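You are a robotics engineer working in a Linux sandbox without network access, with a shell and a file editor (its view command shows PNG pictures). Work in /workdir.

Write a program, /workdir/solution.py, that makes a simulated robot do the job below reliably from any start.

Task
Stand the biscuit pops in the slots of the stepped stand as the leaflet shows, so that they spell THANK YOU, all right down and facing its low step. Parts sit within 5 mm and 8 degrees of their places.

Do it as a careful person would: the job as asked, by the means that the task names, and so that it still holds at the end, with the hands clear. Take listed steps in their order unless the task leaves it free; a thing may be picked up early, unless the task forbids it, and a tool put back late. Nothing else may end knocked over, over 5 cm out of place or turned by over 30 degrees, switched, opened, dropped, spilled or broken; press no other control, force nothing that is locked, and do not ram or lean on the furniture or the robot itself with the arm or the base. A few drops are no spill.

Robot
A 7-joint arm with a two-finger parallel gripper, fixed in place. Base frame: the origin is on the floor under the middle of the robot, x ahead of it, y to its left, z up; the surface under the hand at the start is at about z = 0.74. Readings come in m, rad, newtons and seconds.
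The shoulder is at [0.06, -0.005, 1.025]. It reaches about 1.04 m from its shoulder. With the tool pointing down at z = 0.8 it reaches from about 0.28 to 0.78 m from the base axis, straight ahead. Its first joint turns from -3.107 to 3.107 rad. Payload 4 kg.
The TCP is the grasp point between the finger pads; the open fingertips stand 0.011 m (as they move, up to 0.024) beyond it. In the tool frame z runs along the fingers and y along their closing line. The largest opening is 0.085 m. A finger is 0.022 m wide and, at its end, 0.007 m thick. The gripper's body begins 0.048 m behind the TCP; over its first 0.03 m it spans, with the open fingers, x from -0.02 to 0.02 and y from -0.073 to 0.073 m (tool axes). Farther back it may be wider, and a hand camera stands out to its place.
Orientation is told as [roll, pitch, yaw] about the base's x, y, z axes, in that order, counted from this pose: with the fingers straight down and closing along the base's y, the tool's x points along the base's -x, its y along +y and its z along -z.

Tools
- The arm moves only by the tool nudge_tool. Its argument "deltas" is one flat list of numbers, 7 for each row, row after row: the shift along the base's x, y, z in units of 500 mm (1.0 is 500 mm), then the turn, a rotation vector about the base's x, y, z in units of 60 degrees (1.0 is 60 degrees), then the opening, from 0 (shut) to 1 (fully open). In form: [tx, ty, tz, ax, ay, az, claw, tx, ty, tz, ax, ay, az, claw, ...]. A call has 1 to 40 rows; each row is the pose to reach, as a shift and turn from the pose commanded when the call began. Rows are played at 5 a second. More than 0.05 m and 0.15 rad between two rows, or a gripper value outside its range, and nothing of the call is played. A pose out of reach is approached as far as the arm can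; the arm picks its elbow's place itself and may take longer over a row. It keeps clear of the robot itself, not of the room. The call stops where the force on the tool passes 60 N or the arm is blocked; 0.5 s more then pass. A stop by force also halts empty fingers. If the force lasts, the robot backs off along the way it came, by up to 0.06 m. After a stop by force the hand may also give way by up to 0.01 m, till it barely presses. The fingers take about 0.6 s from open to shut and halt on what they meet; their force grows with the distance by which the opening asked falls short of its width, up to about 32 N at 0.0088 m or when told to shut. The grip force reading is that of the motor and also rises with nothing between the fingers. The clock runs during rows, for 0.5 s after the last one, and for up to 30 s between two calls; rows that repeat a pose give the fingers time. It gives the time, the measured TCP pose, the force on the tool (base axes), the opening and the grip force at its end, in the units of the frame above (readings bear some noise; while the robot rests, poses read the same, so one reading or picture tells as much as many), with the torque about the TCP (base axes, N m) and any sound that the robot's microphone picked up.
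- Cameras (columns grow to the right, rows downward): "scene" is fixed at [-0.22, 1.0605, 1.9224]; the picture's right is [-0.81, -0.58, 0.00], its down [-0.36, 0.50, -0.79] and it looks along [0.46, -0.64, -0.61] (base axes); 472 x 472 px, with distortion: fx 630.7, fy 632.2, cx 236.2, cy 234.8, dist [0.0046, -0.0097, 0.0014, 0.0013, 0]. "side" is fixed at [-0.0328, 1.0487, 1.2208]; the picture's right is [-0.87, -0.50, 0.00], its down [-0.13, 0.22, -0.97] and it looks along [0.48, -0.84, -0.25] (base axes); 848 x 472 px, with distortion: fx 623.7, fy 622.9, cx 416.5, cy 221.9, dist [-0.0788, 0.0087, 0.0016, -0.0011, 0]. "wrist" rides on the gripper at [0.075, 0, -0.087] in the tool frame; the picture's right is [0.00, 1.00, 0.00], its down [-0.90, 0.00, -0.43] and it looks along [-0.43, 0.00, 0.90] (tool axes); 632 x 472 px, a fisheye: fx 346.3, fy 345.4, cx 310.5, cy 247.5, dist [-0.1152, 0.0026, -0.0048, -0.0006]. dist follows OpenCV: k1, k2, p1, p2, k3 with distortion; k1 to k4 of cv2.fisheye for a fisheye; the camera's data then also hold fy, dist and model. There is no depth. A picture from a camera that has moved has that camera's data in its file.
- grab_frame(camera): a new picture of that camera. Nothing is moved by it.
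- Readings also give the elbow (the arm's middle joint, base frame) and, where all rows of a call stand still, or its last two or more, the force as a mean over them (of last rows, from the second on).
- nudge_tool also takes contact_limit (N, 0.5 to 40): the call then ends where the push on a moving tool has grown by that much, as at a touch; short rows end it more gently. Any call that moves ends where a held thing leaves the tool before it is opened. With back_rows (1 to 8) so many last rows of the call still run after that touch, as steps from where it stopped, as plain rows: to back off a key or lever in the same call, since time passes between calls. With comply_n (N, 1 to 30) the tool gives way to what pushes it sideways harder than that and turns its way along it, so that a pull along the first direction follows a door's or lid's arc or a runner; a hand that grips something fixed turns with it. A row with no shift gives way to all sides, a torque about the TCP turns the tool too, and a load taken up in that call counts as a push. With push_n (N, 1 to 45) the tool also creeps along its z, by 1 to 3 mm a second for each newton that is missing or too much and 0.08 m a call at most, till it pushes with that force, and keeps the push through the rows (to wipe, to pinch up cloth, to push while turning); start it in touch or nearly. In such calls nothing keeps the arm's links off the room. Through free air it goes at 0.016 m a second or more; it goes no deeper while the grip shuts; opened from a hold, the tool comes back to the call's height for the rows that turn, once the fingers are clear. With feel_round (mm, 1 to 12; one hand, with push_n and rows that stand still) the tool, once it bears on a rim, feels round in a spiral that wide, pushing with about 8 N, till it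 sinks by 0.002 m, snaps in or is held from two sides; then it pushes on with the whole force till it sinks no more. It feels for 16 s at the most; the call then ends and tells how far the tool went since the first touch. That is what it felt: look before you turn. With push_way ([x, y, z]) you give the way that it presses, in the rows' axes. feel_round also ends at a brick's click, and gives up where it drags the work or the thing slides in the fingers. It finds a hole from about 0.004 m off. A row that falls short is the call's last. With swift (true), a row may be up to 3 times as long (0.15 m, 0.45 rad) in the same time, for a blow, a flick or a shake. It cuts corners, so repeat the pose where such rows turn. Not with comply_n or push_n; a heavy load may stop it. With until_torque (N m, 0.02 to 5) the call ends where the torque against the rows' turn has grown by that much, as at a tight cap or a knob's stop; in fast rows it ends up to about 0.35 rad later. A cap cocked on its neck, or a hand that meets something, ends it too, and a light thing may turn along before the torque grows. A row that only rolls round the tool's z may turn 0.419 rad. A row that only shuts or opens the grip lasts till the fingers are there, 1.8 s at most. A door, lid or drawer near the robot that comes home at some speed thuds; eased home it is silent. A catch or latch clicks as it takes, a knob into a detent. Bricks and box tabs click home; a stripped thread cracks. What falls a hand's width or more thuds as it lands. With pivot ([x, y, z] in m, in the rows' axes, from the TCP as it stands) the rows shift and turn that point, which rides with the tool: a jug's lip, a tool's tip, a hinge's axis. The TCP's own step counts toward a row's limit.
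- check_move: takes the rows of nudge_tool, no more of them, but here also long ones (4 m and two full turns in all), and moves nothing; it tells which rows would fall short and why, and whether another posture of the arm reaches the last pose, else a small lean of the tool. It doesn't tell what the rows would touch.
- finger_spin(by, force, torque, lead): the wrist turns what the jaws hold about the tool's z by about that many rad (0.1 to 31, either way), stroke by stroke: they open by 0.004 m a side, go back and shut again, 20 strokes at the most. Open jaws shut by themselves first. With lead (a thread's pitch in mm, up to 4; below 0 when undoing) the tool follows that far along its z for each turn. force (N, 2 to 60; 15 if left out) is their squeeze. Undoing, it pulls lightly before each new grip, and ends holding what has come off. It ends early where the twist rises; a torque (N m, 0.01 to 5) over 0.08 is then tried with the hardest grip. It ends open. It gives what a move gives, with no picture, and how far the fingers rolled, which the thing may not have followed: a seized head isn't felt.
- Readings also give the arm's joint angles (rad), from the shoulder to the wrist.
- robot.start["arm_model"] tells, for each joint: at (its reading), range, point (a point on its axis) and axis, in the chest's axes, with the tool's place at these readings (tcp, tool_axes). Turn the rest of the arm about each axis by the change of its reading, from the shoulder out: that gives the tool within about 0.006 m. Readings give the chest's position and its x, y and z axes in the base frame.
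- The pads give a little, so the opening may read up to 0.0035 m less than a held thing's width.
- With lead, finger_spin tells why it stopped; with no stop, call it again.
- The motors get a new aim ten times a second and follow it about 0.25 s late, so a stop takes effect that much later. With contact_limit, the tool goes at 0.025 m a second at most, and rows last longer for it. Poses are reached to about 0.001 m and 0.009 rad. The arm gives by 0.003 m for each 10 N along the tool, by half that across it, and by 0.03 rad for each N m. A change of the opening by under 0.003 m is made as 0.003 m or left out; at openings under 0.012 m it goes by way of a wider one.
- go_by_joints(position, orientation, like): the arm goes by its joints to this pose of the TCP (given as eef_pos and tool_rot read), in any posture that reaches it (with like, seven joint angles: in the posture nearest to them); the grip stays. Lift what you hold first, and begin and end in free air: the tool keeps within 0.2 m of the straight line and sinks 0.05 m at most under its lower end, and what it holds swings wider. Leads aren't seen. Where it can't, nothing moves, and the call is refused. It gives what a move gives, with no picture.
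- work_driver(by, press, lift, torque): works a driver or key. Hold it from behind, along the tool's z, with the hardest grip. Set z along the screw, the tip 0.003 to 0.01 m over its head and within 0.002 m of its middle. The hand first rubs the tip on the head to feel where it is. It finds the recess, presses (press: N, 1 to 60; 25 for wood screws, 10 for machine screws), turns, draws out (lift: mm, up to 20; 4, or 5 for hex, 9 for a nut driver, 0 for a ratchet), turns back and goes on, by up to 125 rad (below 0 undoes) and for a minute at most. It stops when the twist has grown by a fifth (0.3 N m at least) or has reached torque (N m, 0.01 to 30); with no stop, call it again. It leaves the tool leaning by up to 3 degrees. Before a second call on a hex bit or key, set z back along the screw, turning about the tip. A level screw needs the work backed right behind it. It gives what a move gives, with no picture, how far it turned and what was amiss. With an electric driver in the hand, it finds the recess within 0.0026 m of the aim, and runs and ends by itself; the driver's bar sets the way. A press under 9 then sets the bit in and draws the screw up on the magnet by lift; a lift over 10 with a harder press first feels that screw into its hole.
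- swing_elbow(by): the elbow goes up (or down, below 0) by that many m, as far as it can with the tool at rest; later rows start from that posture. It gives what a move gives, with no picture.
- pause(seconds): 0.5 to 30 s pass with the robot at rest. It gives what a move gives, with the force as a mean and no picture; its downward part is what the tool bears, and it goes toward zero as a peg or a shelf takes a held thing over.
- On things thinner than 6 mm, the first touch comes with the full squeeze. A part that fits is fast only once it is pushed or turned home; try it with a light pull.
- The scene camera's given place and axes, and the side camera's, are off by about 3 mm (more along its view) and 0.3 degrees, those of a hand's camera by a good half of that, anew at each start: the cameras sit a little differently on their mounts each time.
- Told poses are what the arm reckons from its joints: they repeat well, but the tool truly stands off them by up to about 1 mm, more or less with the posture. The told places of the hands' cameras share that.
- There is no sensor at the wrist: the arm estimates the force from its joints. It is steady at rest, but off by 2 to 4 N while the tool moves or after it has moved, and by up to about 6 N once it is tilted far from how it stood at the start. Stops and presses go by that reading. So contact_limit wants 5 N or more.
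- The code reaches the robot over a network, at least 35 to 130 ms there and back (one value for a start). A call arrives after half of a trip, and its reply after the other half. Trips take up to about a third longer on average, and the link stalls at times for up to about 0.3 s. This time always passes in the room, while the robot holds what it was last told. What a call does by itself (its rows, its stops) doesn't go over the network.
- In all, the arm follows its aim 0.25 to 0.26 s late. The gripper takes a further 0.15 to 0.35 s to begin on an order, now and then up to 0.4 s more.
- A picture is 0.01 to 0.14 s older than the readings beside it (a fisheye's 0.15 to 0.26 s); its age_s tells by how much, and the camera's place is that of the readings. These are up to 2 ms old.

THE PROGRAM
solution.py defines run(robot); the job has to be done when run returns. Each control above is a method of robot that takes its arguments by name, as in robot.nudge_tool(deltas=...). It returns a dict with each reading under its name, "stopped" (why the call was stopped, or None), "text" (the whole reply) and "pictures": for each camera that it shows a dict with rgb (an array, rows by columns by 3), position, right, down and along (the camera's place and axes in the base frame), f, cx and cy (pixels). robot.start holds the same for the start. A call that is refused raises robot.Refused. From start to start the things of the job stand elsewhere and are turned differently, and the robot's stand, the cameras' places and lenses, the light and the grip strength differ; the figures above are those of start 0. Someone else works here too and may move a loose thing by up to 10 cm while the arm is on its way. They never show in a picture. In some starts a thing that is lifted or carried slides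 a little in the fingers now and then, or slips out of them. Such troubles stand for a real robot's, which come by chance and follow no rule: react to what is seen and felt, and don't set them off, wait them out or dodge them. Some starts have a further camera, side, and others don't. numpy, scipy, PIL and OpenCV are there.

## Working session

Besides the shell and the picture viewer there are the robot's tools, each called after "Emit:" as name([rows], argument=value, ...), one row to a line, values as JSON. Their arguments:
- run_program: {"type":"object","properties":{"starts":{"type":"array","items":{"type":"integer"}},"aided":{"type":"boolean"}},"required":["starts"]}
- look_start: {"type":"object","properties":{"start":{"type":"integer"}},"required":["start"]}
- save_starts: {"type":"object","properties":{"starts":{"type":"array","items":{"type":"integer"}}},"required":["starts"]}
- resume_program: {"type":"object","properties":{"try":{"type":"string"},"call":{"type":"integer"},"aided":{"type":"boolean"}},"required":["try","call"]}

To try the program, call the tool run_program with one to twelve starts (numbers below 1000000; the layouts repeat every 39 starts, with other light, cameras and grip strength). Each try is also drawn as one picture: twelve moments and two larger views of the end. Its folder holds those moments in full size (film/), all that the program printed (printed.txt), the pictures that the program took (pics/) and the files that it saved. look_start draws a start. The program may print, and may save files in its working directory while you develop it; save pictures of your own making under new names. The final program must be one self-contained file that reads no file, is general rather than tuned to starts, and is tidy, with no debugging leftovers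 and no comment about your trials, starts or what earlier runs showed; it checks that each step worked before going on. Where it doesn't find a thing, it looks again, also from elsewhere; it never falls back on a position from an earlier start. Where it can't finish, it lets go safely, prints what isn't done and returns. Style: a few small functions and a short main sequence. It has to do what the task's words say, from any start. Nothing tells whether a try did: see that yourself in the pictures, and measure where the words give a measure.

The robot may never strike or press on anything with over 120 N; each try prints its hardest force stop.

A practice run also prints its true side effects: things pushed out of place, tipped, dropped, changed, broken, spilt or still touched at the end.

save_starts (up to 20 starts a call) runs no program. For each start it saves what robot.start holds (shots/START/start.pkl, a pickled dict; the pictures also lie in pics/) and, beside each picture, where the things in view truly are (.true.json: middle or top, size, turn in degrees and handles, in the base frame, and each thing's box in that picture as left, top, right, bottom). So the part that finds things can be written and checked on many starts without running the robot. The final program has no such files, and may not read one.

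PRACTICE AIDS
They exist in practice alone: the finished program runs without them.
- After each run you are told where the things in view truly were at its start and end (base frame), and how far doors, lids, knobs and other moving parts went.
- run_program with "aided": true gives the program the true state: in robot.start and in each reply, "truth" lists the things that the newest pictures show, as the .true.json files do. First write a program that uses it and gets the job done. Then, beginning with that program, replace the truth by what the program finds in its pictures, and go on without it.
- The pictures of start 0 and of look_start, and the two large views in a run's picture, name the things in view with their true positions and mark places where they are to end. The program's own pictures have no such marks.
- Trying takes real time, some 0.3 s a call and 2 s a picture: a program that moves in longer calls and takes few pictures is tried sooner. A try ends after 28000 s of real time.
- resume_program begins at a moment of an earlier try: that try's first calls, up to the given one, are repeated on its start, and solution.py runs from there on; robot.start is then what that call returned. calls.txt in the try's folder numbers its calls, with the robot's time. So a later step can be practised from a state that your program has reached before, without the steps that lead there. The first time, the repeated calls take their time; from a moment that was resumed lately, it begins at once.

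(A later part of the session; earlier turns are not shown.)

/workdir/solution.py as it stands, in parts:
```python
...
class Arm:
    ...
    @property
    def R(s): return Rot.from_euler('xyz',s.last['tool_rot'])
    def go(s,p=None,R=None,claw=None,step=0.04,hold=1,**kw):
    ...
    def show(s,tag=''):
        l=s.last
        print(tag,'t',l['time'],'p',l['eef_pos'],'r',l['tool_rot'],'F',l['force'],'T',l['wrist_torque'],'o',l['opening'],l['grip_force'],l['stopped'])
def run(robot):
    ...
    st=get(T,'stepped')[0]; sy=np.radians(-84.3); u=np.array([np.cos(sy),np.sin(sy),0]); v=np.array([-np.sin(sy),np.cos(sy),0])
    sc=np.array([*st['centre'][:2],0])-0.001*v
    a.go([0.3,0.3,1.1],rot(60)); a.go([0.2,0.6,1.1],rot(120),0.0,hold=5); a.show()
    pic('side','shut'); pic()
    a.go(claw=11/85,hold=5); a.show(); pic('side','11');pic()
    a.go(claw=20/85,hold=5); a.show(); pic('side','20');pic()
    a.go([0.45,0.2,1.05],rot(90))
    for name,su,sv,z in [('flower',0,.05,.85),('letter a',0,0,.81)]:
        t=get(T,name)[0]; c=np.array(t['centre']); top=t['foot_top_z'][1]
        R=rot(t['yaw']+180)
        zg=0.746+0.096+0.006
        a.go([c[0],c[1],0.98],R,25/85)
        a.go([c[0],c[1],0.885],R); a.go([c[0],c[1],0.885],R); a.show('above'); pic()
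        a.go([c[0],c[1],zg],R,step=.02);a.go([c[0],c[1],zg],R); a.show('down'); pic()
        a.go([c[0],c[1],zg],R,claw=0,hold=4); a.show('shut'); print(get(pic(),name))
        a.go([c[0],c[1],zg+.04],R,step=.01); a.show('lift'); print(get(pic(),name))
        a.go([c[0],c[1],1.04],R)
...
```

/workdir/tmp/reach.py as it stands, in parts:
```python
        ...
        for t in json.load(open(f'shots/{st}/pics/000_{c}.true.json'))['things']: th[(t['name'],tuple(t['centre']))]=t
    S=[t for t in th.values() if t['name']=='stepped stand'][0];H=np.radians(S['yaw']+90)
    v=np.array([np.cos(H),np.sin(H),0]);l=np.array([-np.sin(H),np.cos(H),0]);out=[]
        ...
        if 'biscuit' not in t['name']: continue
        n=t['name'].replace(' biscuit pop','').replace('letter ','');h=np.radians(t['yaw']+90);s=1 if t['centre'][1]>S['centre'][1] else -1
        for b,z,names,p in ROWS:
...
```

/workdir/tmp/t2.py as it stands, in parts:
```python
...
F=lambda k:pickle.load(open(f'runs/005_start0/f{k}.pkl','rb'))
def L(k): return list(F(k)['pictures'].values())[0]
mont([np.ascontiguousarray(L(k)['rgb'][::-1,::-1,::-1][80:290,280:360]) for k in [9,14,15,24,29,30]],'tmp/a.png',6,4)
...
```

```bash
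cd /workdir; cat > tmp/aided.py <<'E'
import numpy as np, cv2, pickle
from scipy.spatial.transform import Rotation as Rot
UP=np.array([0,0,1.]); rad=np.radians
def back(h): return np.array([np.cos(h),np.sin(h),0])
def left(h): return np.array([-np.sin(h),np.cos(h),0])
def turn(pose): return Rot.from_rotvec([pose[3],pose[4],0])*Rot.from_rotvec([0,0,pose[5]])
def pose(p,lean,spin): return np.array([*p,lean[0],lean[1],spin])
class Arm:
    def __init__(s,robot):
        s.robot=robot; s.last=robot.start; s.gap=.085
        s.aim=np.array([0,0,0,0,0,0 if s.last['joint angles'][6]<0 else 2*np.pi]); s.aim=s.measured()
    def measured(s):
        R=Rot.from_euler('xyz',s.last['tool_rot']); z=R.apply(UP); ax=np.cross(UP,z)
        lean=ax/max(np.linalg.norm(ax),1e-9)*np.arctan2(np.linalg.norm(ax),z[2])
        spin=(Rot.from_rotvec(-lean)*R).as_rotvec()[2]
        return pose(s.last['eef_pos'],lean,s.aim[5]+(spin-s.aim[5]+np.pi)%(2*np.pi)-np.pi)
    def go(s,*way,gap=None,step=.04,rest=1,**kw):
        if gap is not None: s.gap=gap
        rows=[];a=s.aim
        for b in way:
            n=int(np.ceil(max(np.linalg.norm(b[:3]-a[:3])/step,np.linalg.norm(b[3:]-a[3:])/.135,.01)))
            rows+=[a+(b-a)*(i+1)/n for i in range(n)]; a=b
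        rows+=[a]*rest
        for i in range(0,len(rows),20):
            part=rows[i:i+20]
            d=[[*((r[:3]-s.aim[:3])/.5),*((turn(r)*turn(s.aim).inv()).as_rotvec()/rad(60)),s.gap/.085] for r in part]
            s.last=s.robot.nudge_tool(deltas=[float(x) for r in d for x in r],**kw)
            s.aim=part[-1]; m=s.measured()
            if s.last['stopped'] or np.linalg.norm(m[:3]-s.aim[:3])>.004:
                if 'changed by as much' not in str(s.last['stopped']): print('STOP',s.last['text'],s.aim.round(3))
                s.aim=m; return False
        return True
    def show(s,tag=''):
        l=s.last; e=s.measured()-s.aim
        print('  ',tag,'t',l['time'],'p',l['eef_pos'],'e',(e*1e3).round(1),'F',l['force'],'o',l['opening'],l['grip_force'],l['joint angles'])
def hold(c,h,side,tilt,pitch=0):
    lean=(Rot.from_rotvec(-left(h)*pitch)*Rot.from_rotvec(back(h)*side*tilt)); z=lean.apply(UP)
    p=pose(c+.028*z,lean.as_rotvec(),h+np.pi-side*np.pi/2); return p
def reach(p): return np.linalg.norm(p[:3]+.3095*turn(p).apply(UP)-[.06,0,1.025])
def view(target,lean,spin,dist):
    p=pose([0,0,0],lean,spin);R=turn(p)
    p[:3]=target-R.apply([-.075,0,.087])-dist*R.apply([np.sin(.19),0,-np.cos(.19)]); return p
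ROWS=[(.05,.85,['teddy','flower','teddy'],.08),(0,.81,list('thank'),.054),(-.05,.77,['heart','y','o','u','heart'],.054)]
def short(n): return n.replace(' biscuit pop','').replace('letter ','')
def run(robot):
    a=Arm(robot); log=[]; known={}
    def note(T,held=None):
        for t in T:
            n=short(t['name']); c=np.array(t['centre'])
            if n in('teddy','heart'):
                ks=[k for k in (n+'L',n+'R') if k in known]
                n=min(ks,key=lambda k:np.linalg.norm(np.array(known[k]['centre'])-c)) if len(ks)==2 else n+('L' if c[1]>T[0]['centre'][1] else 'R')
                if held and held[:-1]==n[:-1] and np.linalg.norm(c-a.last['eef_pos'])<.09: n=held
            if n in known and n!=held and (np.linalg.norm(c-known[n]['centre'])>.008 or abs(t['yaw']-known[n]['yaw'])>4):
                print('MOVED',a.last['time'],n,known[n]['centre'],known[n]['yaw'],'->',t['centre'],t['yaw'],t['tilt'],'tcp',a.last['eef_pos'])
            known[n]=t
    def pic(tag,held=None,cam='wrist'):
        f=robot.grab_frame(camera=cam); note(f['truth'],held)
        c=dict(f['pictures'][cam]); c['rgb']=cv2.imencode('.png',c['rgb'])[1]
        log.append(dict(tag=tag,cam=c,state={k:v for k,v in a.last.items() if k not in('truth','pictures','arm_model')},truth=dict(known)))
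        if held:
            R=turn(a.measured()); t=known[held]
            print('   inhand',tag,(R.inv().apply(np.array(t['centre'])-a.last['eef_pos'])*1e3).round(1),'tilt',t['tilt'],'o',a.last['opening'])
    note(robot.start['truth'])
    def job():
        sg=1 if a.aim[5]<3 else -1
        a.go(pose([.44,0,1.06],[0,-.4],np.pi-sg*rad(165))); a.show('over'); pic('overview')
        seen=set()
        for b,z,names,pitch in ROWS:
          for i,n in enumerate(names):
            if n in('teddy','heart'): n+='L' if i==0 else 'R'
            for attempt in range(3):
                t=known[n];S=known['stepped stand'];H=rad(S['yaw']+90);h=rad(t['yaw']+90)
                side=1 if t['centre'][1]>S['centre'][1] else -1
                c=np.array([*t['centre'][:2],.82])
                slot=np.array([*S['centre'][:2],z])+back(H)*b+left(H)*pitch*((len(names)-1)/2-i)
                for tilt in rad(np.arange(0,31,2)):
                    if max(reach(hold(c+.03*UP,h,side,tilt)),reach(hold(c+.104*UP-.03*back(h),h,side,tilt)),reach(hold(slot+.084*UP,H,side,tilt)))<.722: break
                print(n,'side',side,'tilt',np.degrees(tilt).round())
                V=view(c,[0,-.7],np.pi-side*np.pi/2,.25)
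                mid=a.aim.copy();mid[:3]=[.47,(a.aim[1]+V[1])/2,1.0];mid[3:5]=0;mid[5]=(a.aim[5]+V[5])/2
                a.go(mid,V,gap=.03); a.show('front'); pic('front '+n)
                if np.linalg.norm(np.array(known[n]['centre'][:2])-c[:2])>.004: continue
                a.go(hold(c+.06*UP-.07*back(h),h,side,tilt)); pic('graze '+n)
                a.go(hold(c+.03*UP,h,side,tilt)); a.show('edge');pic('edge '+n)
                if np.linalg.norm(np.array(known[n]['centre'][:2])-c[:2])>.004: continue
                break
            c=c+.001*back(h)
            a.go(hold(c,h,side,tilt),step=.015); a.show('down')
            a.go(gap=0,rest=3); pic('grip '+n,n)
            P=hold(slot+.084*UP-.012*back(H),H,side,tilt)
            mid=P.copy();mid[:3]=[.47,a.aim[1]*.6,max(.96,P[2])]
            a.go(hold(c+.03*UP,h,side,tilt),step=.012,rest=0)
            a.go(hold(c+.104*UP-.03*back(h),h,side,tilt),hold(c+.104*UP-.13*back(h),h,side,tilt),mid); pic('carry '+n,n)
            a.go(hold(slot+.084*UP-.13*back(H),H,side,tilt),P); a.show('pre'); pic('pre '+n,n)
            if a.last['opening']<.004:
                print('LOST',n); pic('lost',None,'scene'); print(known[n]); continue
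            S=known['stepped stand'];H=rad(S['yaw']+90)
            slot=np.array([*S['centre'][:2],z])+back(H)*b+left(H)*pitch*((len(names)-1)/2-i)
            t=known[n]; off=np.array(t['centre'])-a.last['eef_pos']
            tip=np.array([*off[:2],t['foot_top_z'][0]-a.last['eef_pos'][2]])+back(H)*(.002 if len(n)==1 else .0013)
            Q=hold(slot,H,side,tilt);Q[:3]=slot-tip+.003*UP
            a.go(Q,step=.01); a.show('mouth');pic('mouth '+n,n)
            Q=Q.copy();Q[2]-=.010; ok=a.go(Q,step=.0015,contact_limit=7,rest=0); a.show(f'in {ok}')
            Q=Q.copy();Q[2]-=.014
            if ok: ok=a.go(Q,step=.003,contact_limit=7,rest=0); a.show(f'down {ok}')
            a.go(gap=.018,rest=3); Q=a.aim.copy();Q[2]+=.03;a.go(Q,step=.015); pic('placed '+n,n); print('   ->',known[n]['centre'],known[n]['tilt'],slot.round(4))
            Q=Q.copy();Q[:3]+=-.1*back(H)+.03*UP;a.go(Q)
        S=known['stepped stand'];c=np.array([*S['centre'][:2],.86])
        a.go(view(c,[0,-.7],np.pi-side*rad(160),.25),gap=.085);pic('final')
    try: job()
    finally: pickle.dump(log,open('log.pkl','wb'))
E
cp tmp/aided.py solution.py
```

```text
(no output)
```

Emit:
run_program(starts=[1,30], aided=true)

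```text
start 1: the program ran to its end; ended at 380 s after 298 calls; force stops 0; side effects: pp k7 broken; pp teddy0 broken; pp o10 broken; pp h4 broken; pp t3 broken; pp u11 broken; picture: runs/006_start1/film.png
truly, at the start (base frame, m): stepped stand middle [0.633, 0.008, 0.795], turned -89.0 degrees; teddy biscuit pop middle [0.641, 0.316, 0.794], turned -93.0 degrees; flower biscuit pop middle [0.652, -0.367, 0.793], turned -90.0 degrees; teddy biscuit pop middle [0.576, -0.28, 0.794], turned -90.0 degrees; letter t biscuit pop middle [0.563, 0.292, 0.794], turned -93.0 degrees; letter h biscuit pop middle [0.634, 0.201, 0.794], turned -93.0 degrees; letter a biscuit pop middle [0.651, -0.251, 0.794], turned -90.0 degrees; letter n biscuit pop middle [0.575, -0.338, 0.794], turned -90.0 degrees; letter k biscuit pop middle [0.644, 0.374, 0.794], turned -93.0 degrees; heart biscuit pop middle [0.567, 0.349, 0.793], turned -93.0 degrees; letter y biscuit pop middle [0.575, -0.222, 0.794], turned -90.0 degrees; letter o biscuit pop middle [0.638, 0.259, 0.794], turned -93.0 degrees; letter u biscuit pop middle [0.56, 0.234, 0.794], turned -93.0 degrees; heart biscuit pop middle [0.652, -0.309, 0.793], turned -90.0 degrees; drying block middle [0.605, 0.289, 0.754], turned -93.0 degrees
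truly, at the end (base frame, m): stepped stand middle [0.633, 0.008, 0.795], turned -89.0 degrees; teddy biscuit pop middle [0.68, 0.089, 0.876], turned -89.0 degrees; flower biscuit pop middle [0.682, 0.007, 0.875], turned -89.0 degrees; teddy biscuit pop middle [0.683, -0.071, 0.876], turned -89.0 degrees; letter t biscuit pop middle [0.628, 0.116, 0.836], turned -89.0 degrees; letter h biscuit pop middle [0.628, 0.061, 0.836], turned -89.0 degrees; letter a biscuit pop middle [0.629, 0.008, 0.836], turned -89.0 degrees; letter n biscuit pop middle [0.63, -0.046, 0.836], turned -89.0 degrees; letter k biscuit pop middle [0.632, -0.1, 0.836], turned -89.0 degrees; heart biscuit pop middle [0.577, 0.115, 0.795], turned -89.0 degrees; letter y biscuit pop middle [0.58, 0.061, 0.796], turned -89.0 degrees; letter o biscuit pop middle [0.581, 0.007, 0.796], turned -89.0 degrees; letter u biscuit pop middle [0.582, -0.047, 0.796], turned -89.0 degrees; heart biscuit pop middle [0.584, -0.101, 0.795], turned -89.0 degrees; pop display leaflet middle [0.863, 0.024, 0.873], turned -90.0 degrees; drying block middle [0.604, 0.289, 0.754], turned -93.0 degrees
1.0, -1.96]
   inhand grip u [ -0.3  -0.8 -54.1] tilt 0 o 0.008
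   inhand carry u [ -1.1  -0.6 -53.9] tilt 0 o 0.007
   pre t 337.7 p [0.5726, -0.0471, 0.8821] e [ 0.6 -0.   0.1  0.  -1.  -5.2] F [0.5, -0.1, 2.0] o 0.007 43.8 [0.045, 0.641, 0.23, 1.515, -0.162, 1.004, -1.332]
   inhand pre u [ -0.9  -0.3 -54.1] tilt 0 o 0.007
   mouth t 339.1 p [0.5821, -0.0457, 0.8749] e [ 0.5  0.3 -0.2  0.   0.  -3.2] F [-0.4, -0.2, 1.6] o 0.007 43.7 [0.047, 0.67, 0.229, 1.485, -0.166, 1.005, -1.333]
   inhand mouth u [ -1.3   0.1 -53.9] tilt 0 o 0.007
   in True t 341.3 p [0.582, -0.0462, 0.8653] e [ 0.4 -0.2  0.2 -2.  -1.  -3.2] F [0.9, -1.4, 2.0] o 0.007 43.5 [0.047, 0.682, 0.227, 1.499, -0.169, 0.979, -1.332]
   down True t 342.9 p [0.5821, -0.046, 0.8513] e [ 0.5 -0.   0.2 -2.  -0.  -3.2] F [0.8, 0.0, 2.2] o 0.007 44.0 [0.044, 0.702, 0.223, 1.513, -0.176, 0.946, -1.326]
   inhand placed u [ -0.6  -0.6 -85.6] tilt 1 o 0.0179
   -> [0.582, -0.047, 0.796] 1 [ 0.584  -0.0469  0.77  ]
heartR side -1 tilt 0.0
   front t 353.9 p [0.5492, -0.3363, 0.9408] e [ 0.3  0.5 -0.4  2.9  2.   1.1] F [-1.5, 0.5, 0.2] o 0.0301 0.1 [-1.363, 0.67, -0.78, 1.759, -0.117, 0.361, 2.494]
   edge t 357.7 p [0.6509, -0.3086, 0.8779] e [-0.1  0.4 -0.1  2.  -0.  -0.2] F [-0.3, -0.3, 1.8] o 0.0301 0.0 [-0.56, 1.031, -0.243, 0.735, 0.209, 1.391, 1.965]
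   down t 359.3 p [0.652, -0.3086, 0.8477] e [ 0.   0.4 -0.3  2.  -2.  -0.2] F [0.1, -0.6, 2.3] o 0.0301 0.0 [-0.562, 1.058, -0.241, 0.778, 0.213, 1.323, 1.96]
   inhand grip heartR [  0.6  -0.1 -54.7] tilt 0 o 0.0067
   inhand carry heartR [  1.3   0.3 -55.3] tilt 0 o 0.0064
   pre t 367.3 p [0.5733, -0.1009, 0.8819] e [ 0.4  0.2 -0.1 -2.1  4.  -1.7] F [1.0, -0.5, 1.5] o 0.0064 43.2 [-0.375, 0.684, -0.305, 1.463, 0.225, 1.033, 1.606]
   inhand pre heartR [  1.   -0.1 -54.9] tilt 0 o 0.0064
   mouth t 368.7 p [0.5841, -0.0999, 0.8747] e [ 0.2 -0.1 -0.2 -2.1  4.  -1.7] F [1.1, 0.3, 1.8] o 0.0064 42.9 [-0.347, 0.71, -0.276, 1.429, 0.211, 1.033, 1.614]
   inhand mouth heartR [  1.    0.1 -54.7] tilt 0 o 0.0064
   in True t 370.9 p [0.5847, -0.0994, 0.8652] e [ 0.8  0.4  0.3 -3.  -0.  -1.7] F [0.9, -0.4, 4.3] o 0.0064 43.2 [-0.344, 0.721, -0.272, 1.443, 0.216, 1.005, 1.607]
   down True t 372.6 p [0.5849, -0.0997, 0.8504] e [ 1.   0.1 -0.5 -2.   2.  -1.7] F [1.8, 0.0, 2.2] o 0.0064 42.8 [-0.344, 0.744, -0.269, 1.456, 0.222, 0.974, 1.604]
   inhand placed heartR [  1.4   0.2 -86.3] tilt 1 o 0.0179
   -> [0.584, -0.101, 0.795] 1 [ 0.5849 -0.1009  0.77  ]

start 30: the program ran to its end; ended at 358 s after 297 calls; force stops 0; side effects: none; picture: runs/006_start30/film.png
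truly, at the start (base frame, m): stepped stand middle [0.671, 0.086, 0.795], turned -97.0 degrees; teddy biscuit pop middle [0.7, 0.404, 0.794], turned -96.0 degrees; flower biscuit pop middle [0.701, -0.268, 0.793], turned -90.0 degrees; teddy biscuit pop middle [0.625, -0.181, 0.794], turned -90.0 degrees; letter t biscuit pop middle [0.621, 0.383, 0.794], turned -96.0 degrees; letter h biscuit pop middle [0.688, 0.289, 0.794], turned -96.0 degrees; letter a biscuit pop middle [0.701, -0.152, 0.794], turned -90.0 degrees; letter n biscuit pop middle [0.625, -0.239, 0.794], turned -90.0 degrees; letter k biscuit pop middle [0.705, 0.462, 0.794], turned -96.0 degrees; heart biscuit pop middle [0.627, 0.441, 0.793], turned -96.0 degrees; letter y biscuit pop middle [0.625, -0.123, 0.794], turned -90.0 degrees; letter o biscuit pop middle [0.693, 0.347, 0.794], turned -96.0 degrees; letter u biscuit pop middle [0.615, 0.325, 0.794], turned -96.0 degrees; heart biscuit pop middle [0.701, -0.21, 0.793], turned -90.0 degrees; waiting block middle [0.666, -0.195, 0.754], turned -90.0 degrees
truly, at the end (base frame, m): stepped stand middle [0.671, 0.086, 0.795], turned -97.0 degrees; teddy biscuit pop middle [0.729, 0.159, 0.876], turned -97.0 degrees; flower biscuit pop middle [0.717, 0.08, 0.875], turned -97.0 degrees; teddy biscuit pop middle [0.707, -0.001, 0.876], turned -97.0 degrees; letter t biscuit pop middle [0.682, 0.193, 0.836], turned -97.0 degrees; letter h biscuit pop middle [0.677, 0.14, 0.836], turned -97.0 degrees; letter a biscuit pop middle [0.668, 0.086, 0.836], turned -97.0 degrees; letter n biscuit pop middle [0.661, 0.033, 0.836], turned -97.0 degrees; letter k biscuit pop middle [0.657, -0.021, 0.836], turned -97.0 degrees; heart biscuit pop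 middle [0.632, 0.2, 0.795], turned -97.0 degrees; letter y biscuit pop middle [0.624, 0.147, 0.796], turned -97.0 degrees; letter o biscuit pop middle [0.617, 0.093, 0.796], turned -97.0 degrees; letter u biscuit pop middle [0.61, 0.039, 0.796], turned -97.0 degrees; heart biscuit pop middle [0.605, -0.015, 0.795], turned -97.0 degrees; pop display leaflet middle [0.895, 0.072, 0.873], turned -89.0 degrees; waiting block middle [0.665, -0.195, 0.754], turned -90.0 degrees
7, -2.199]
   inhand grip u [ -0.7  -1.1 -53.9] tilt 2 o 0.0096
   inhand carry u [ -0.4  -1.6 -53.8] tilt 2 o 0.0096
   pre t 317.1 p [0.6022, 0.0405, 0.8813] e [-0.7  0.5 -0.7 -3.2 -1.6  1.4] F [0.7, -1.1, -1.0] o 0.0096 37.7 [0.101, 0.698, 0.047, 1.393, -0.031, 1.051, -1.74]
   inhand pre u [ -0.2  -0.7 -53.3] tilt 2 o 0.0096
   mouth t 318.4 p [0.6114, 0.0396, 0.875] e [-0.6  0.4 -0.3 -3.2 -1.6  1.4] F [0.6, -0.8, -0.1] o 0.0096 37.5 [0.099, 0.724, 0.049, 1.363, -0.033, 1.054, -1.737]
   inhand mouth u [ -0.4  -0.6 -54. ] tilt 2 o 0.0096
   in True t 320.4 p [0.6114, 0.0399, 0.8656] e [-0.6  0.7  0.3 -3.2 -1.6  1.4] F [0.2, -1.6, 0.5] o 0.0096 37.9 [0.099, 0.737, 0.051, 1.374, -0.035, 1.031, -1.735]
   down True t 322.1 p [0.6118, 0.0396, 0.851] e [-0.2  0.4 -0.3 -3.2 -1.6  1.4] F [1.2, 0.1, -1.7] o 0.0092 38.1 [0.099, 0.756, 0.051, 1.389, -0.037, 0.998, -1.733]
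   inhand placed u [ -0.5   1.  -85.1] tilt 4 o 0.0184
   -> [0.61, 0.039, 0.796] 4 [0.6148 0.0385 0.77  ]
heartR side -1 tilt 0.0
   front t 333.2 p [0.5977, -0.2355, 0.9414] e [-1.2  1.3  0.2  1.3 -2.   1.8] F [0.0, -0.5, -1.2] o 0.0304 0.0 [-1.157, 0.618, -0.81, 1.868, 0.321, 0.208, 1.868]
   edge t 336.4 p [0.7, -0.2083, 0.8774] e [-1.   0.7 -0.6  2.   2.  -0.2] F [1.3, -0.5, -0.2] o 0.0304 0.0 [-0.447, 1.082, -0.468, 0.677, 0.412, 1.443, 1.73]
   down t 337.9 p [0.7012, -0.2086, 0.8479] e [-0.8  0.4 -0.1  2.  -0.  -1.2] F [0.9, -0.3, -0.7] o 0.0304 0.1 [-0.452, 1.108, -0.461, 0.719, 0.417, 1.379, 1.719]
   inhand grip heartR [  0.6   0.3 -54.9] tilt 1 o 0.0072
   inhand carry heartR [  1.5   0.6 -55. ] tilt 0 o 0.0072
   pre t 345.5 p [0.5953, -0.0128, 0.8817] e [-1.   0.8 -0.3 -3.   0.4 -0. ] F [0.9, -0.9, -1.2] o 0.0072 38.4 [-0.302, 0.744, -0.497, 1.41, 0.377, 1.084, 1.187]
   inhand pre heartR [  1.1  -0.2 -54.7] tilt 0 o 0.0072
   mouth t 346.7 p [0.606, -0.0127, 0.874] e [-1.2  1.  -0.7 -2.7  2.4 -0. ] F [-0.1, 1.2, -1.4] o 0.0072 37.8 [-0.29, 0.773, -0.489, 1.374, 0.382, 1.089, 1.19]
   inhand mouth heartR [  1.1   0.3 -55. ] tilt 0 o 0.0072
   in True t 348.8 p [0.6066, -0.0132, 0.8641] e [-0.6  0.5 -0.6 -2.7  2.4 -0. ] F [1.8, -0.5, -0.5] o 0.0072 37.7 [-0.288, 0.787, -0.483, 1.384, 0.389, 1.066, 1.185]
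   down True t 350.3 p [0.6066, -0.0133, 0.85] e [-0.6  0.4 -0.7 -2.7  2.4 -0. ] F [1.2, -1.2, 0.6] o 0.0072 37.9 [-0.284, 0.805, -0.476, 1.398, 0.398, 1.035, 1.178]
   inhand placed heartR [  1.9  -0.7 -85.6] tilt 1 o 0.018
   -> [0.605, -0.015, 0.795] 1 [ 0.6082 -0.0151  0.77  ]
```

```bash
cd /workdir; ls runs; cut -c1-200 runs/*_start30/printed.txt | head -60; grep -h "MOVED\|STOP\|LOST\|False" runs/00[6-9]*/printed.txt | cut -c1-200
```

```text
002_start1
004_start0
005_start0
006_start1
006_start30
   over t 1.6 p [0.4396, 0.0006, 1.06] e [-0.4  0.6  0.  -0.6  4.  -3.5] F [-0.6, -0.2, -1.0] o 0.0852 0.0 [0.419, -0.11, 0.377, 1.991, 0.072, 0.857, -2.953]
teddyL side 1 tilt 16.0
   front t 5.9 p [0.5982, 0.4312, 0.9411] e [ 0.3 -0.6 -0.1 -4.6  0.  -0.3] F [-0.3, -0.2, -1.1] o 0.0304 0.0 [1.091, 0.738, 0.335, 1.391, 0.524, 0.642, -2.824]
   edge t 10.1 p [0.6993, 0.3967, 0.8765] e [ 0.1  0.4 -0.4  0.   2.6  2.2] F [-1.4, 0.1, 0.0] o 0.0304 0.1 [0.424, 1.192, -0.183, 0.414, -0.063, 1.389, -2.147]
   down t 11.5 p [0.7002, 0.3962, 0.8464] e [ 0.  -0.  -0.5  0.   2.6  2.2] F [-0.1, 1.2, -0.8] o 0.0304 0.0 [0.419, 1.208, -0.183, 0.475, -0.065, 1.314, -2.133]
   inhand grip teddyL [ -6.9   0.1 -52.8] tilt 0 o 0.008
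   inhand carry teddyL [ -6.4  -0.4 -53. ] tilt 0 o 0.008
   pre t 19.6 p [0.7167, 0.1527, 0.9607] e [-0.8 -0.4 -0.2 -1.5 -1.8  0.1] F [-0.6, 0.4, -0.9] o 0.008 38.3 [0.038, 0.935, -0.213, 0.705, -0.096, 1.433, -1.843]
   inhand pre teddyL [ -6.4  -0.2 -53. ] tilt 0 o 0.008
   mouth t 20.8 p [0.7277, 0.1511, 0.9535] e [-0.1 -0.1 -0.2 -1.5 -1.8  0.1] F [-1.6, 0.3, -0.4] o 0.008 37.3 [0.04, 0.977, -0.208, 0.641, -0.094, 1.456, -1.838]
   inhand mouth teddyL [ -6.7  -0.2 -52.7] tilt 0 o 0.008
   in True t 22.8 p [0.728, 0.1512, 0.9434] e [ 0.2  0.  -0.3 -1.5 -1.8  0.1] F [-0.4, 0.8, -1.2] o 0.008 38.0 [0.04, 0.979, -0.208, 0.667, -0.096, 1.428, -1.833]
   down True t 24.3 p [0.728, 0.1513, 0.9297] e [ 0.2  0.1  0.  -1.5 -1.8  0.1] F [-0.3, -0.3, -0.2] o 0.008 37.7 [0.037, 0.984, -0.206, 0.7, -0.098, 1.389, -1.826]
   inhand placed teddyL [-14.7   0.  -82.8] tilt 0 o 0.0176
   -> [0.729, 0.159, 0.876] 0 [0.7304 0.1593 0.85  ]
flower side -1 tilt 0.0
   front t 35.3 p [0.5987, -0.2958, 0.9416] e [-0.2 -0.   0.4  0.6  0.   0.8] F [-0.2, 0.6, -0.1] o 0.0296 0.1 [-1.323, 0.777, -1.0, 1.735, 0.632, 0.361, 1.721]
   edge t 38.6 p [0.701, -0.2678, 0.8777] e [ 0.   0.2 -0.3  2.  -2.   3.8] F [0.6, 0.9, 0.4] o 0.0296 0.1 [-0.527, 1.192, -0.689, 0.478, 0.632, 1.567, 1.803]
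   down t 40.0 p [0.7014, -0.2684, 0.8478] e [-0.6 -0.4 -0.2  0.  -2.   1.8] F [0.8, -0.1, -1.1] o 0.0296 0.1 [-0.543, 1.211, -0.682, 0.543, 0.632, 1.496, 1.782]
   inhand grip flower [ -1.3   0.5 -54.9] tilt 1 o 0.0076
   inhand carry flower [ -0.8   0.  -55.3] tilt 1 o 0.0072
   pre t 48.4 p [0.7088, 0.0813, 0.9623] e [ 0.1 -0.1  0.3 -0.6 -5.  -2. ] F [0.5, 0.4, 0.5] o 0.0072 37.8 [-0.052, 1.005, -0.682, 0.632, 0.565, 1.613, 1.117]
   inhand pre flower [ -0.7  -0.2 -54.3] tilt 1 o 0.0072
   mouth t 49.6 p [0.7186, 0.0791, 0.9552] e [-0.5 -0.3 -0.1 -0.5 -4.  -0. ] F [0.2, -1.2, -0.3] o 0.0072 38.0 [-0.037, 1.04, -0.672, 0.565, 0.571, 1.634, 1.143]
   inhand mouth flower [ -0.9   0.1 -55.2] tilt 1 o 0.0072
   in True t 51.6 p [0.7185, 0.0793, 0.9454] e [-0.6 -0.1  0.1 -0.5 -4.  -2. ] F [0.1, -0.5, -0.4] o 0.0072 38.5 [-0.044, 1.044, -0.672, 0.597, 0.569, 1.604, 1.134]
   down True t 53.2 p [0.7188, 0.0793, 0.9313] e [-0.3 -0.1  0.  -0.5 -4.  -2. ] F [-0.3, -1.4, -0.4] o 0.0072 37.6 [-0.052, 1.049, -0.668, 0.635, 0.569, 1.566, 1.124]
   inhand placed flower [  0.2  -1.8 -86.6] tilt 4 o 0.018
   -> [0.717, 0.08, 0.875] 4 [0.7206 0.0799 0.85  ]
teddyR side -1 tilt 0.0
   front t 60.6 p [0.5225, -0.2076, 0.9416] e [-0.4  0.2  0.4  0.3 -0.  -4.3] F [-0.6, 0.6, -1.4] o 0.03 0.0 [-1.388, 0.534, -0.984, 2.105, 0.487, 0.122, 1.714]
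   edge t 63.9 p [0.6248, -0.1798, 0.8777] e [-0.2  0.2 -0.3  2.  -2.   1.8] F [-0.3, -0.8, -1.4] o 0.03 0.0 [-0.606, 0.906, -0.649, 1.161, 0.527, 1.234, 1.552]
   down t 65.3 p [0.6256, -0.18, 0.8476] e [-0.4  0.  -0.4  2.  -3.   1.8] F [1.5, 0.3, -0.2] o 0.03 0.1 [-0.604, 0.939, -0.632, 1.196, 0.543, 1.168, 1.536]
   inhand grip teddyR [  0.1   0.2 -53.7] tilt 1 o 0.0076
   inhand carry teddyR [  1.   -0.1 -53.7] tilt 0 o 0.0072
   pre t 72.8 p [0.6983, 0.0019, 0.9617] e [-0.7 -0.1 -0.3 -4.   0.5  3. ] F [0.8, -0.1, -0.8] o 0.0072 37.6 [-0.19, 0.949, -0.627, 0.74, 0.501, 1.557, 1.236]
   inhand pre teddyR [  0.7  -0.2 -53.7] tilt 0 o 0.0072
   mouth t 74.0 p [0.7096, 0.0017, 0.9548] e [-0.3  0.1  0.1 -4.   0.5  3. ] F [0.3, 0.1, 0.3] o 0.0072 37.7 [-0.171, 0.986, -0.618, 0.677, 0.508, 1.576, 1.251]
   inhand mouth teddyR [  0.4   0.5 -53.8] tilt 0 o 0.0072
   in True t 76.0 p [0.7093, 0.0014, 0.9444] e [-0.6 -0.2 -0.3 -5.   0.6  3. ] F [1.8, -0.1, -0.3] o 0.0072 38.0 [-0.176, 0.99, -0.614, 0.707, 0.508, 1.546, 1.244]
   down True t 77.6 p [0.7095, 0.0013, 0.9302] e [-0.4 -0.3 -0.5 -3.   0.4  3. ] F [0.4, -1.1, -0.4] o 0.0072 37.2 [-0.183, 0.997, -0.613, 0.74, 0.508, 1.51, 1.237]
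   inhand placed teddyR [  0.7  -2.3 -85. ] tilt 4 o 0.018
   -> [0.707, 0.001, 0.876] 4 [7.109e-01 5.000e-04 8.500e-01]
t side 1 tilt 0.0
   front t 88.3 p [0.5186, 0.4106, 0.941] e [-0.3 -0.2 -0.2 -1.3 -2.  -1.8] F [-0.3, -0.6, -1.5] o 0.03 0.1 [1.304, 0.63, 0.468, 1.646, 0.567, 0.572, -2.976]
   edge t 91.7 p [0.6206, 0.3832, 0.8787] e [-0.4  0.2  0.7  0.6 -4.1  1.9] F [1.5, -0.9, -0.4] o 0.03 0.2 [0.606, 1.058, 0.026, 0.653, -0.023, 1.429, -2.264]
   down t 93.1 p [0.6218, 0.3827, 0.848] e [-0.2 -0.2  0.   0.8 -2.1 -0.1] F [-0.5, 0.3, 0.0] o 0.03 0.0 [0.606, 1.08, 0.03, 0.7, -0.026, 1.36, -2.26]
   inhand grip t [  0.1  -0.1 -54.2] tilt 1 o 0.0096
   inhand carry t [  0.5   0.2 -54.5] tilt 0 o 0.0096
   pre t 100.8 p [0.6714, 0.1945, 0.9214] e [-0.9 -0.2 -0.6  1.7 -2.2 -3.6] F [0.8, -0.9, -0.2] o 0.0096 37.7 [0.321, 0.904, 0.044, 0.84, -0.037, 1.396, -1.984]
   inhand pre t [ -0.5  -0.5 -54.4] tilt 0 o 0.0096
   mouth t 102.0 p [0.6817, 0.1941, 0.9152] e [ 0.1  0.2 -0.2  1.7 -2.2 -1.6] F [-0.8, 0.9, -0.4] o 0.0096 37.6 [0.316, 0.939, 0.045, 0.787, -0.038, 1.414, -1.979]
   inhand mouth t [ -0.2  -0.2 -54.2] tilt 0 o 0.0096
   in True t 104.0 p [0.6815, 0.1936, 0.9058] e [-0.1 -0.3  0.4 -0.4 -3.  -3.6] F [0.9, -1.1, 1.1] o 0.0096 37.8 [0.318, 0.942, 0.047, 0.808, -0.038, 1.388, -1.979]
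   down True t 105.5 p [0.6816, 0.1938, 0.891] e [ 0.  -0.1 -0.4  1.6 -3.2 -3.6] F [1.0, -1.7, -1.2] o 0.0096 38.2 [0.318, 0.953, 0.047, 0.836, -0.04, 1.351, -1.976]
   inhand placed t [ -0.7  -0.7 -85.7] tilt 1 o 0.0184
   -> [0.682, 0.193, 0.836] 1 [0.6842 0.1932 0.81  ]
h side 1 tilt 0.0
   front t 112.6 p [0.5846, 0.3169, 0.9417] e [-0.3  0.1  0.5 -0.1  2.   2.9] F [-0.2, -0.7, -2.5] o 0.0304 0.1 [1.058, 0.564, 0.429, 1.754, 0.623, 0.401, -2.84]
   edge t 116.0 p [0.6865, 0.2885, 0.878] e [-0.5 -0.5  0.  -2.   0.2 -0.1] F [0.4, -0.6, 0.6] o 0.0304 0.2 [0.414, 1.112, -0.072, 0.539, 0.066, 1.492, -2.126]
```

```bash
cd /workdir; grep -h "side\|^   pre\|inhand grip\|in True\|down True" runs/006_start1/printed.txt | sed 's/p \[[^]]*\] e \[[^]]*\]//; s/\[[^]]*\]$//' | paste - - - - - | cut -c1-250; grep -i "sound\|crack" runs/006_start1/*.txt | head; head -30 runs/006_start1/calls.txt | cut -c1-200
```

```text
teddyL side 1 tilt 0.0	   inhand grip teddyL [  0.6  -0.7 -54.2] tilt 1 o 0.0064	   pre t 24.0  F [0.9, -0.4, 1.0] o 0.0061 42.7 	   in True t 27.6  F [-0.2, 0.7, 3.0] o 0.0061 42.4 	   down True t 29.2  F [0.4, 0.7, 0.7] o 0.0061 42.8 
flower side -1 tilt 0.0	   inhand grip flower [ -0.1   0.4 -54.8] tilt 0 o 0.0061	   pre t 54.5  F [0.5, -0.4, 1.4] o 0.0048 41.5 	   in True t 58.0  F [2.2, -0.6, 2.1] o 0.0048 41.1 	   down True t 59.7  F [2.2, 0.4, 1.5] o 0.0048 40.9 
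teddyR side -1 tilt 0.0	   inhand grip teddyR [  0.2  -0.  -54.1] tilt 0 o 0.0064	   pre t 80.9  F [0.4, -0.9, 1.3] o 0.0058 42.1 	   in True t 84.5  F [0.8, -0.7, 2.2] o 0.0058 41.5 	   down True t 86.1  F [1.5, 0.5, 1.9] o 0.0058 42.1 
t side 1 tilt 0.0	   inhand grip t [ -0.5  -1.1 -54.6] tilt 1 o 0.007	   pre t 110.5  F [0.3, -0.1, 2.4] o 0.0064 43.1 	   in True t 114.1  F [0.9, 0.0, 3.2] o 0.0064 43.2 	   down True t 115.7  F [0.4, 1.1, 2.4] o 0.0064 42.9 
h side 1 tilt 0.0	   inhand grip h [ -0.1  -1.  -54.1] tilt 1 o 0.007	   pre t 135.9  F [0.7, -1.3, 2.3] o 0.0064 42.8 	   in True t 139.4  F [1.4, 0.6, 2.2] o 0.0064 43.5 	   down True t 141.1  F [1.2, 0.6, 1.6] o 0.0064 43.6 
a side -1 tilt 0.0	   inhand grip a [  0.1   1.2 -53.7] tilt 1 o 0.007	   pre t 165.9  F [0.9, 0.6, 1.0] o 0.0061 42.8 	   in True t 169.4  F [1.2, 0.4, 2.3] o 0.0061 42.2 	   down True t 171.1  F [2.0, 0.0, 2.0] o 0.0061 42.6 
n side -1 tilt 0.0	   inhand grip n [ -0.1   0.5 -54.4] tilt 1 o 0.007	   pre t 192.9  F [0.4, -0.1, 0.7] o 0.0064 43.0 	   in True t 196.5  F [0.6, -1.1, 1.6] o 0.0064 42.7 	   down True t 198.1  F [0.8, -1.2, 2.4] o 0.0064 42.4 
k side 1 tilt 0.0	   inhand grip k [ -0.6  -0.4 -54.1] tilt 0 o 0.0077	   pre t 224.0  F [0.7, -1.3, 1.8] o 0.0067 43.4 	   in True t 227.7  F [0.0, 0.5, 1.7] o 0.0067 43.4 	   down True t 229.3  F [0.1, -0.4, 1.8] o 0.0067 43.4 
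heartL side 1 tilt 0.0	   inhand grip heartL [ -0.4  -1.2 -55.6] tilt 1 o 0.0067	   pre t 251.1  F [0.8, -1.3, 1.3] o 0.0064 42.7 	   in True t 254.7  F [0.7, -0.6, 2.4] o 0.0064 42.7 	   down True t 256.3  F [0.5, -1.4, 2.0] o 0.0064 42.5 
y side -1 tilt 0.0	   inhand grip y [ -0.    0.8 -54.1] tilt 1 o 0.008	   pre t 281.1  F [2.8, -0.7, 1.5] o 0.0077 44.4 	   in True t 284.7  F [1.7, -0.3, 3.0] o 0.0077 44.0 	   down True t 286.4  F [1.4, -0.4, 1.6] o 0.0077 43.7 
o side 1 tilt 0.0	   inhand grip o [ -0.9  -1.1 -54.1] tilt 1 o 0.008	   pre t 310.8  F [0.2, -0.2, 1.1] o 0.007 43.9 	   in True t 314.3  F [0.7, -0.3, 2.5] o 0.007 43.9 	   down True t 315.9  F [0.8, -0.6, 2.9] o 0.007 43.6 
u side 1 tilt 0.0	   inhand grip u [ -0.3  -0.8 -54.1] tilt 0 o 0.008	   pre t 337.7  F [0.5, -0.1, 2.0] o 0.007 43.8 	   in True t 341.3  F [0.9, -1.4, 2.0] o 0.007 43.5 	   down True t 342.9  F [0.8, 0.0, 2.2] o 0.007 44.0 
heartR side -1 tilt 0.0	   inhand grip heartR [  0.6  -0.1 -54.7] tilt 0 o 0.0067	   pre t 367.3  F [1.0, -0.5, 1.5] o 0.0064 43.2 	   in True t 370.9  F [0.9, -0.4, 4.3] o 0.0064 43.2 	   down True t 372.6  F [1.8, 0.0, 2.2] o 0.0064 42.8 
1 1.6 s nudge_tool
2 1.8 s grab_frame
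3 6.6 s nudge_tool
4 10.4 s nudge_tool
5 10.6 s grab_frame
6 12.6 s nudge_tool
7 12.8 s grab_frame
8 14.2 s nudge_tool
9 14.3 s grab_frame
10 15.7 s nudge_tool
11 17.6 s nudge_tool
12 17.7 s grab_frame
13 19.0 s nudge_tool
14 21.6 s nudge_tool
15 21.7 s grab_frame
16 24.0 s nudge_tool
17 24.1 s grab_frame
18 25.4 s nudge_tool
19 25.5 s grab_frame
20 27.6 s nudge_tool
21 29.2 s nudge_tool
22 30.8 s nudge_tool
23 32.2 s nudge_tool
24 32.4 s grab_frame
25 33.8 s nudge_tool
26 38.5 s nudge_tool
27 40.5 s nudge_tool
28 40.6 s grab_frame
29 42.6 s nudge_tool
30 42.7 s grab_frame
```

View /workdir/runs/006_start1/film.png

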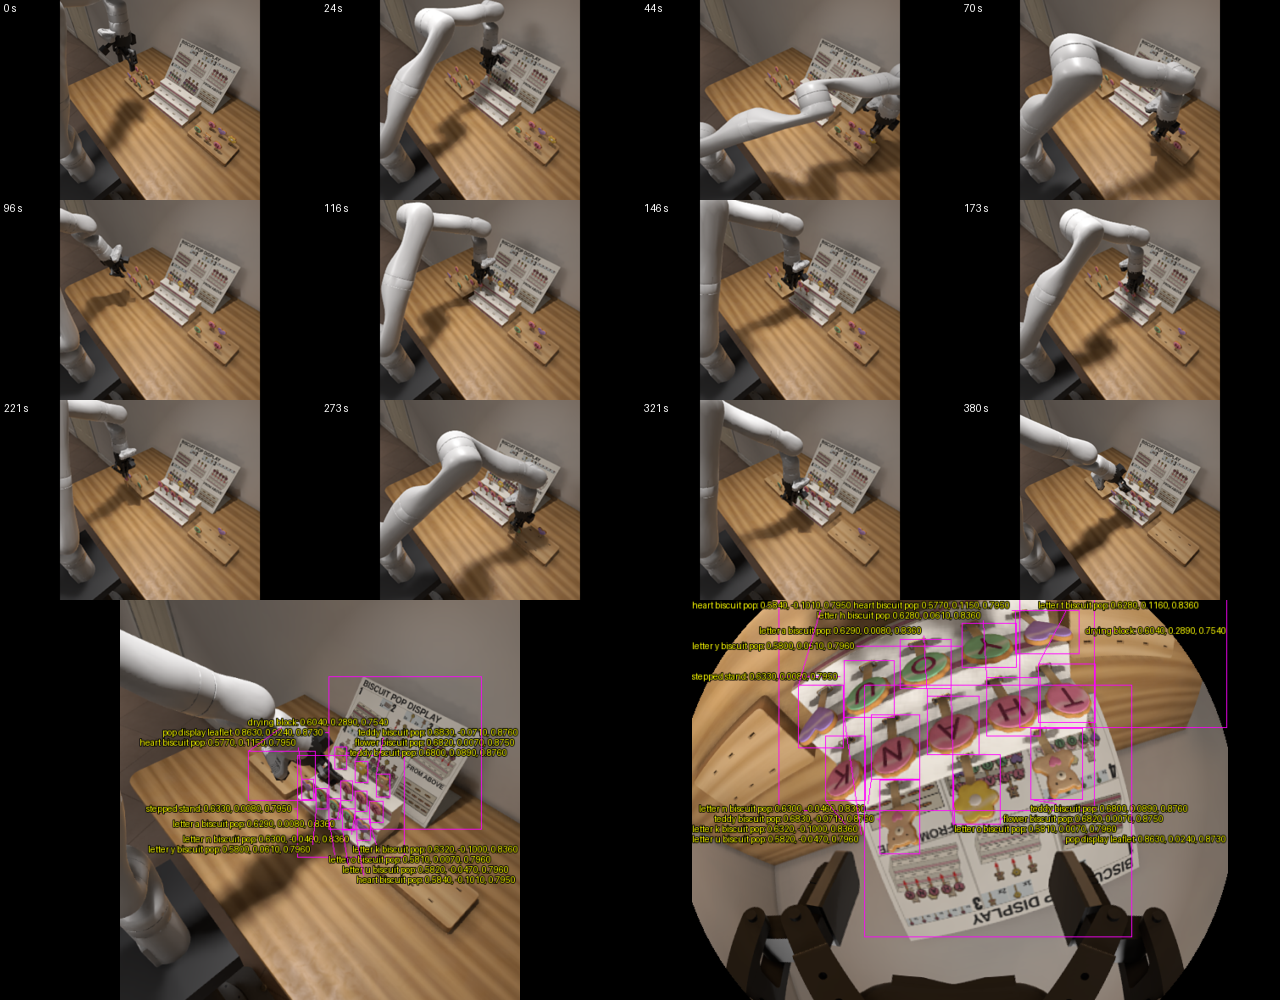

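```bash
cd /workdir; sed '/^def run/,$d' tmp/aided.py > tmp/aided_head.py; cp tmp/aided_head.py solution.py; cat >> solution.py <<'E'
def run(robot):
    a=Arm(robot); T=robot.start['truth']
    side=1 if a.aim[5]<3 else -1
    P=[t for t in T if 'biscuit' in t['name'] and t['centre'][1]<T[0]['centre'][1]]
    for t in P:
        if short(t['name']) in 'n': continue
        c=np.array([*t['centre'][:2],.82]);h=rad(t['yaw']+90)
        a.go(hold(c+.1*UP,h,side,0),gap=.025); a.go(hold(c+.001*back(h),h,side,0),step=.02)
        out=[]
        for g in [11,10,9,8,7,6,5]:
            a.go(gap=g*.001,rest=4); out.append(f"{g}:{a.last['opening']*1e3:.1f}/{a.last['grip_force']}")
            a.go(gap=.018,rest=2)
        print(short(t['name']),*out)
        a.go(hold(c+.1*UP,h,side,0))
E
```

```text
(no output)
```

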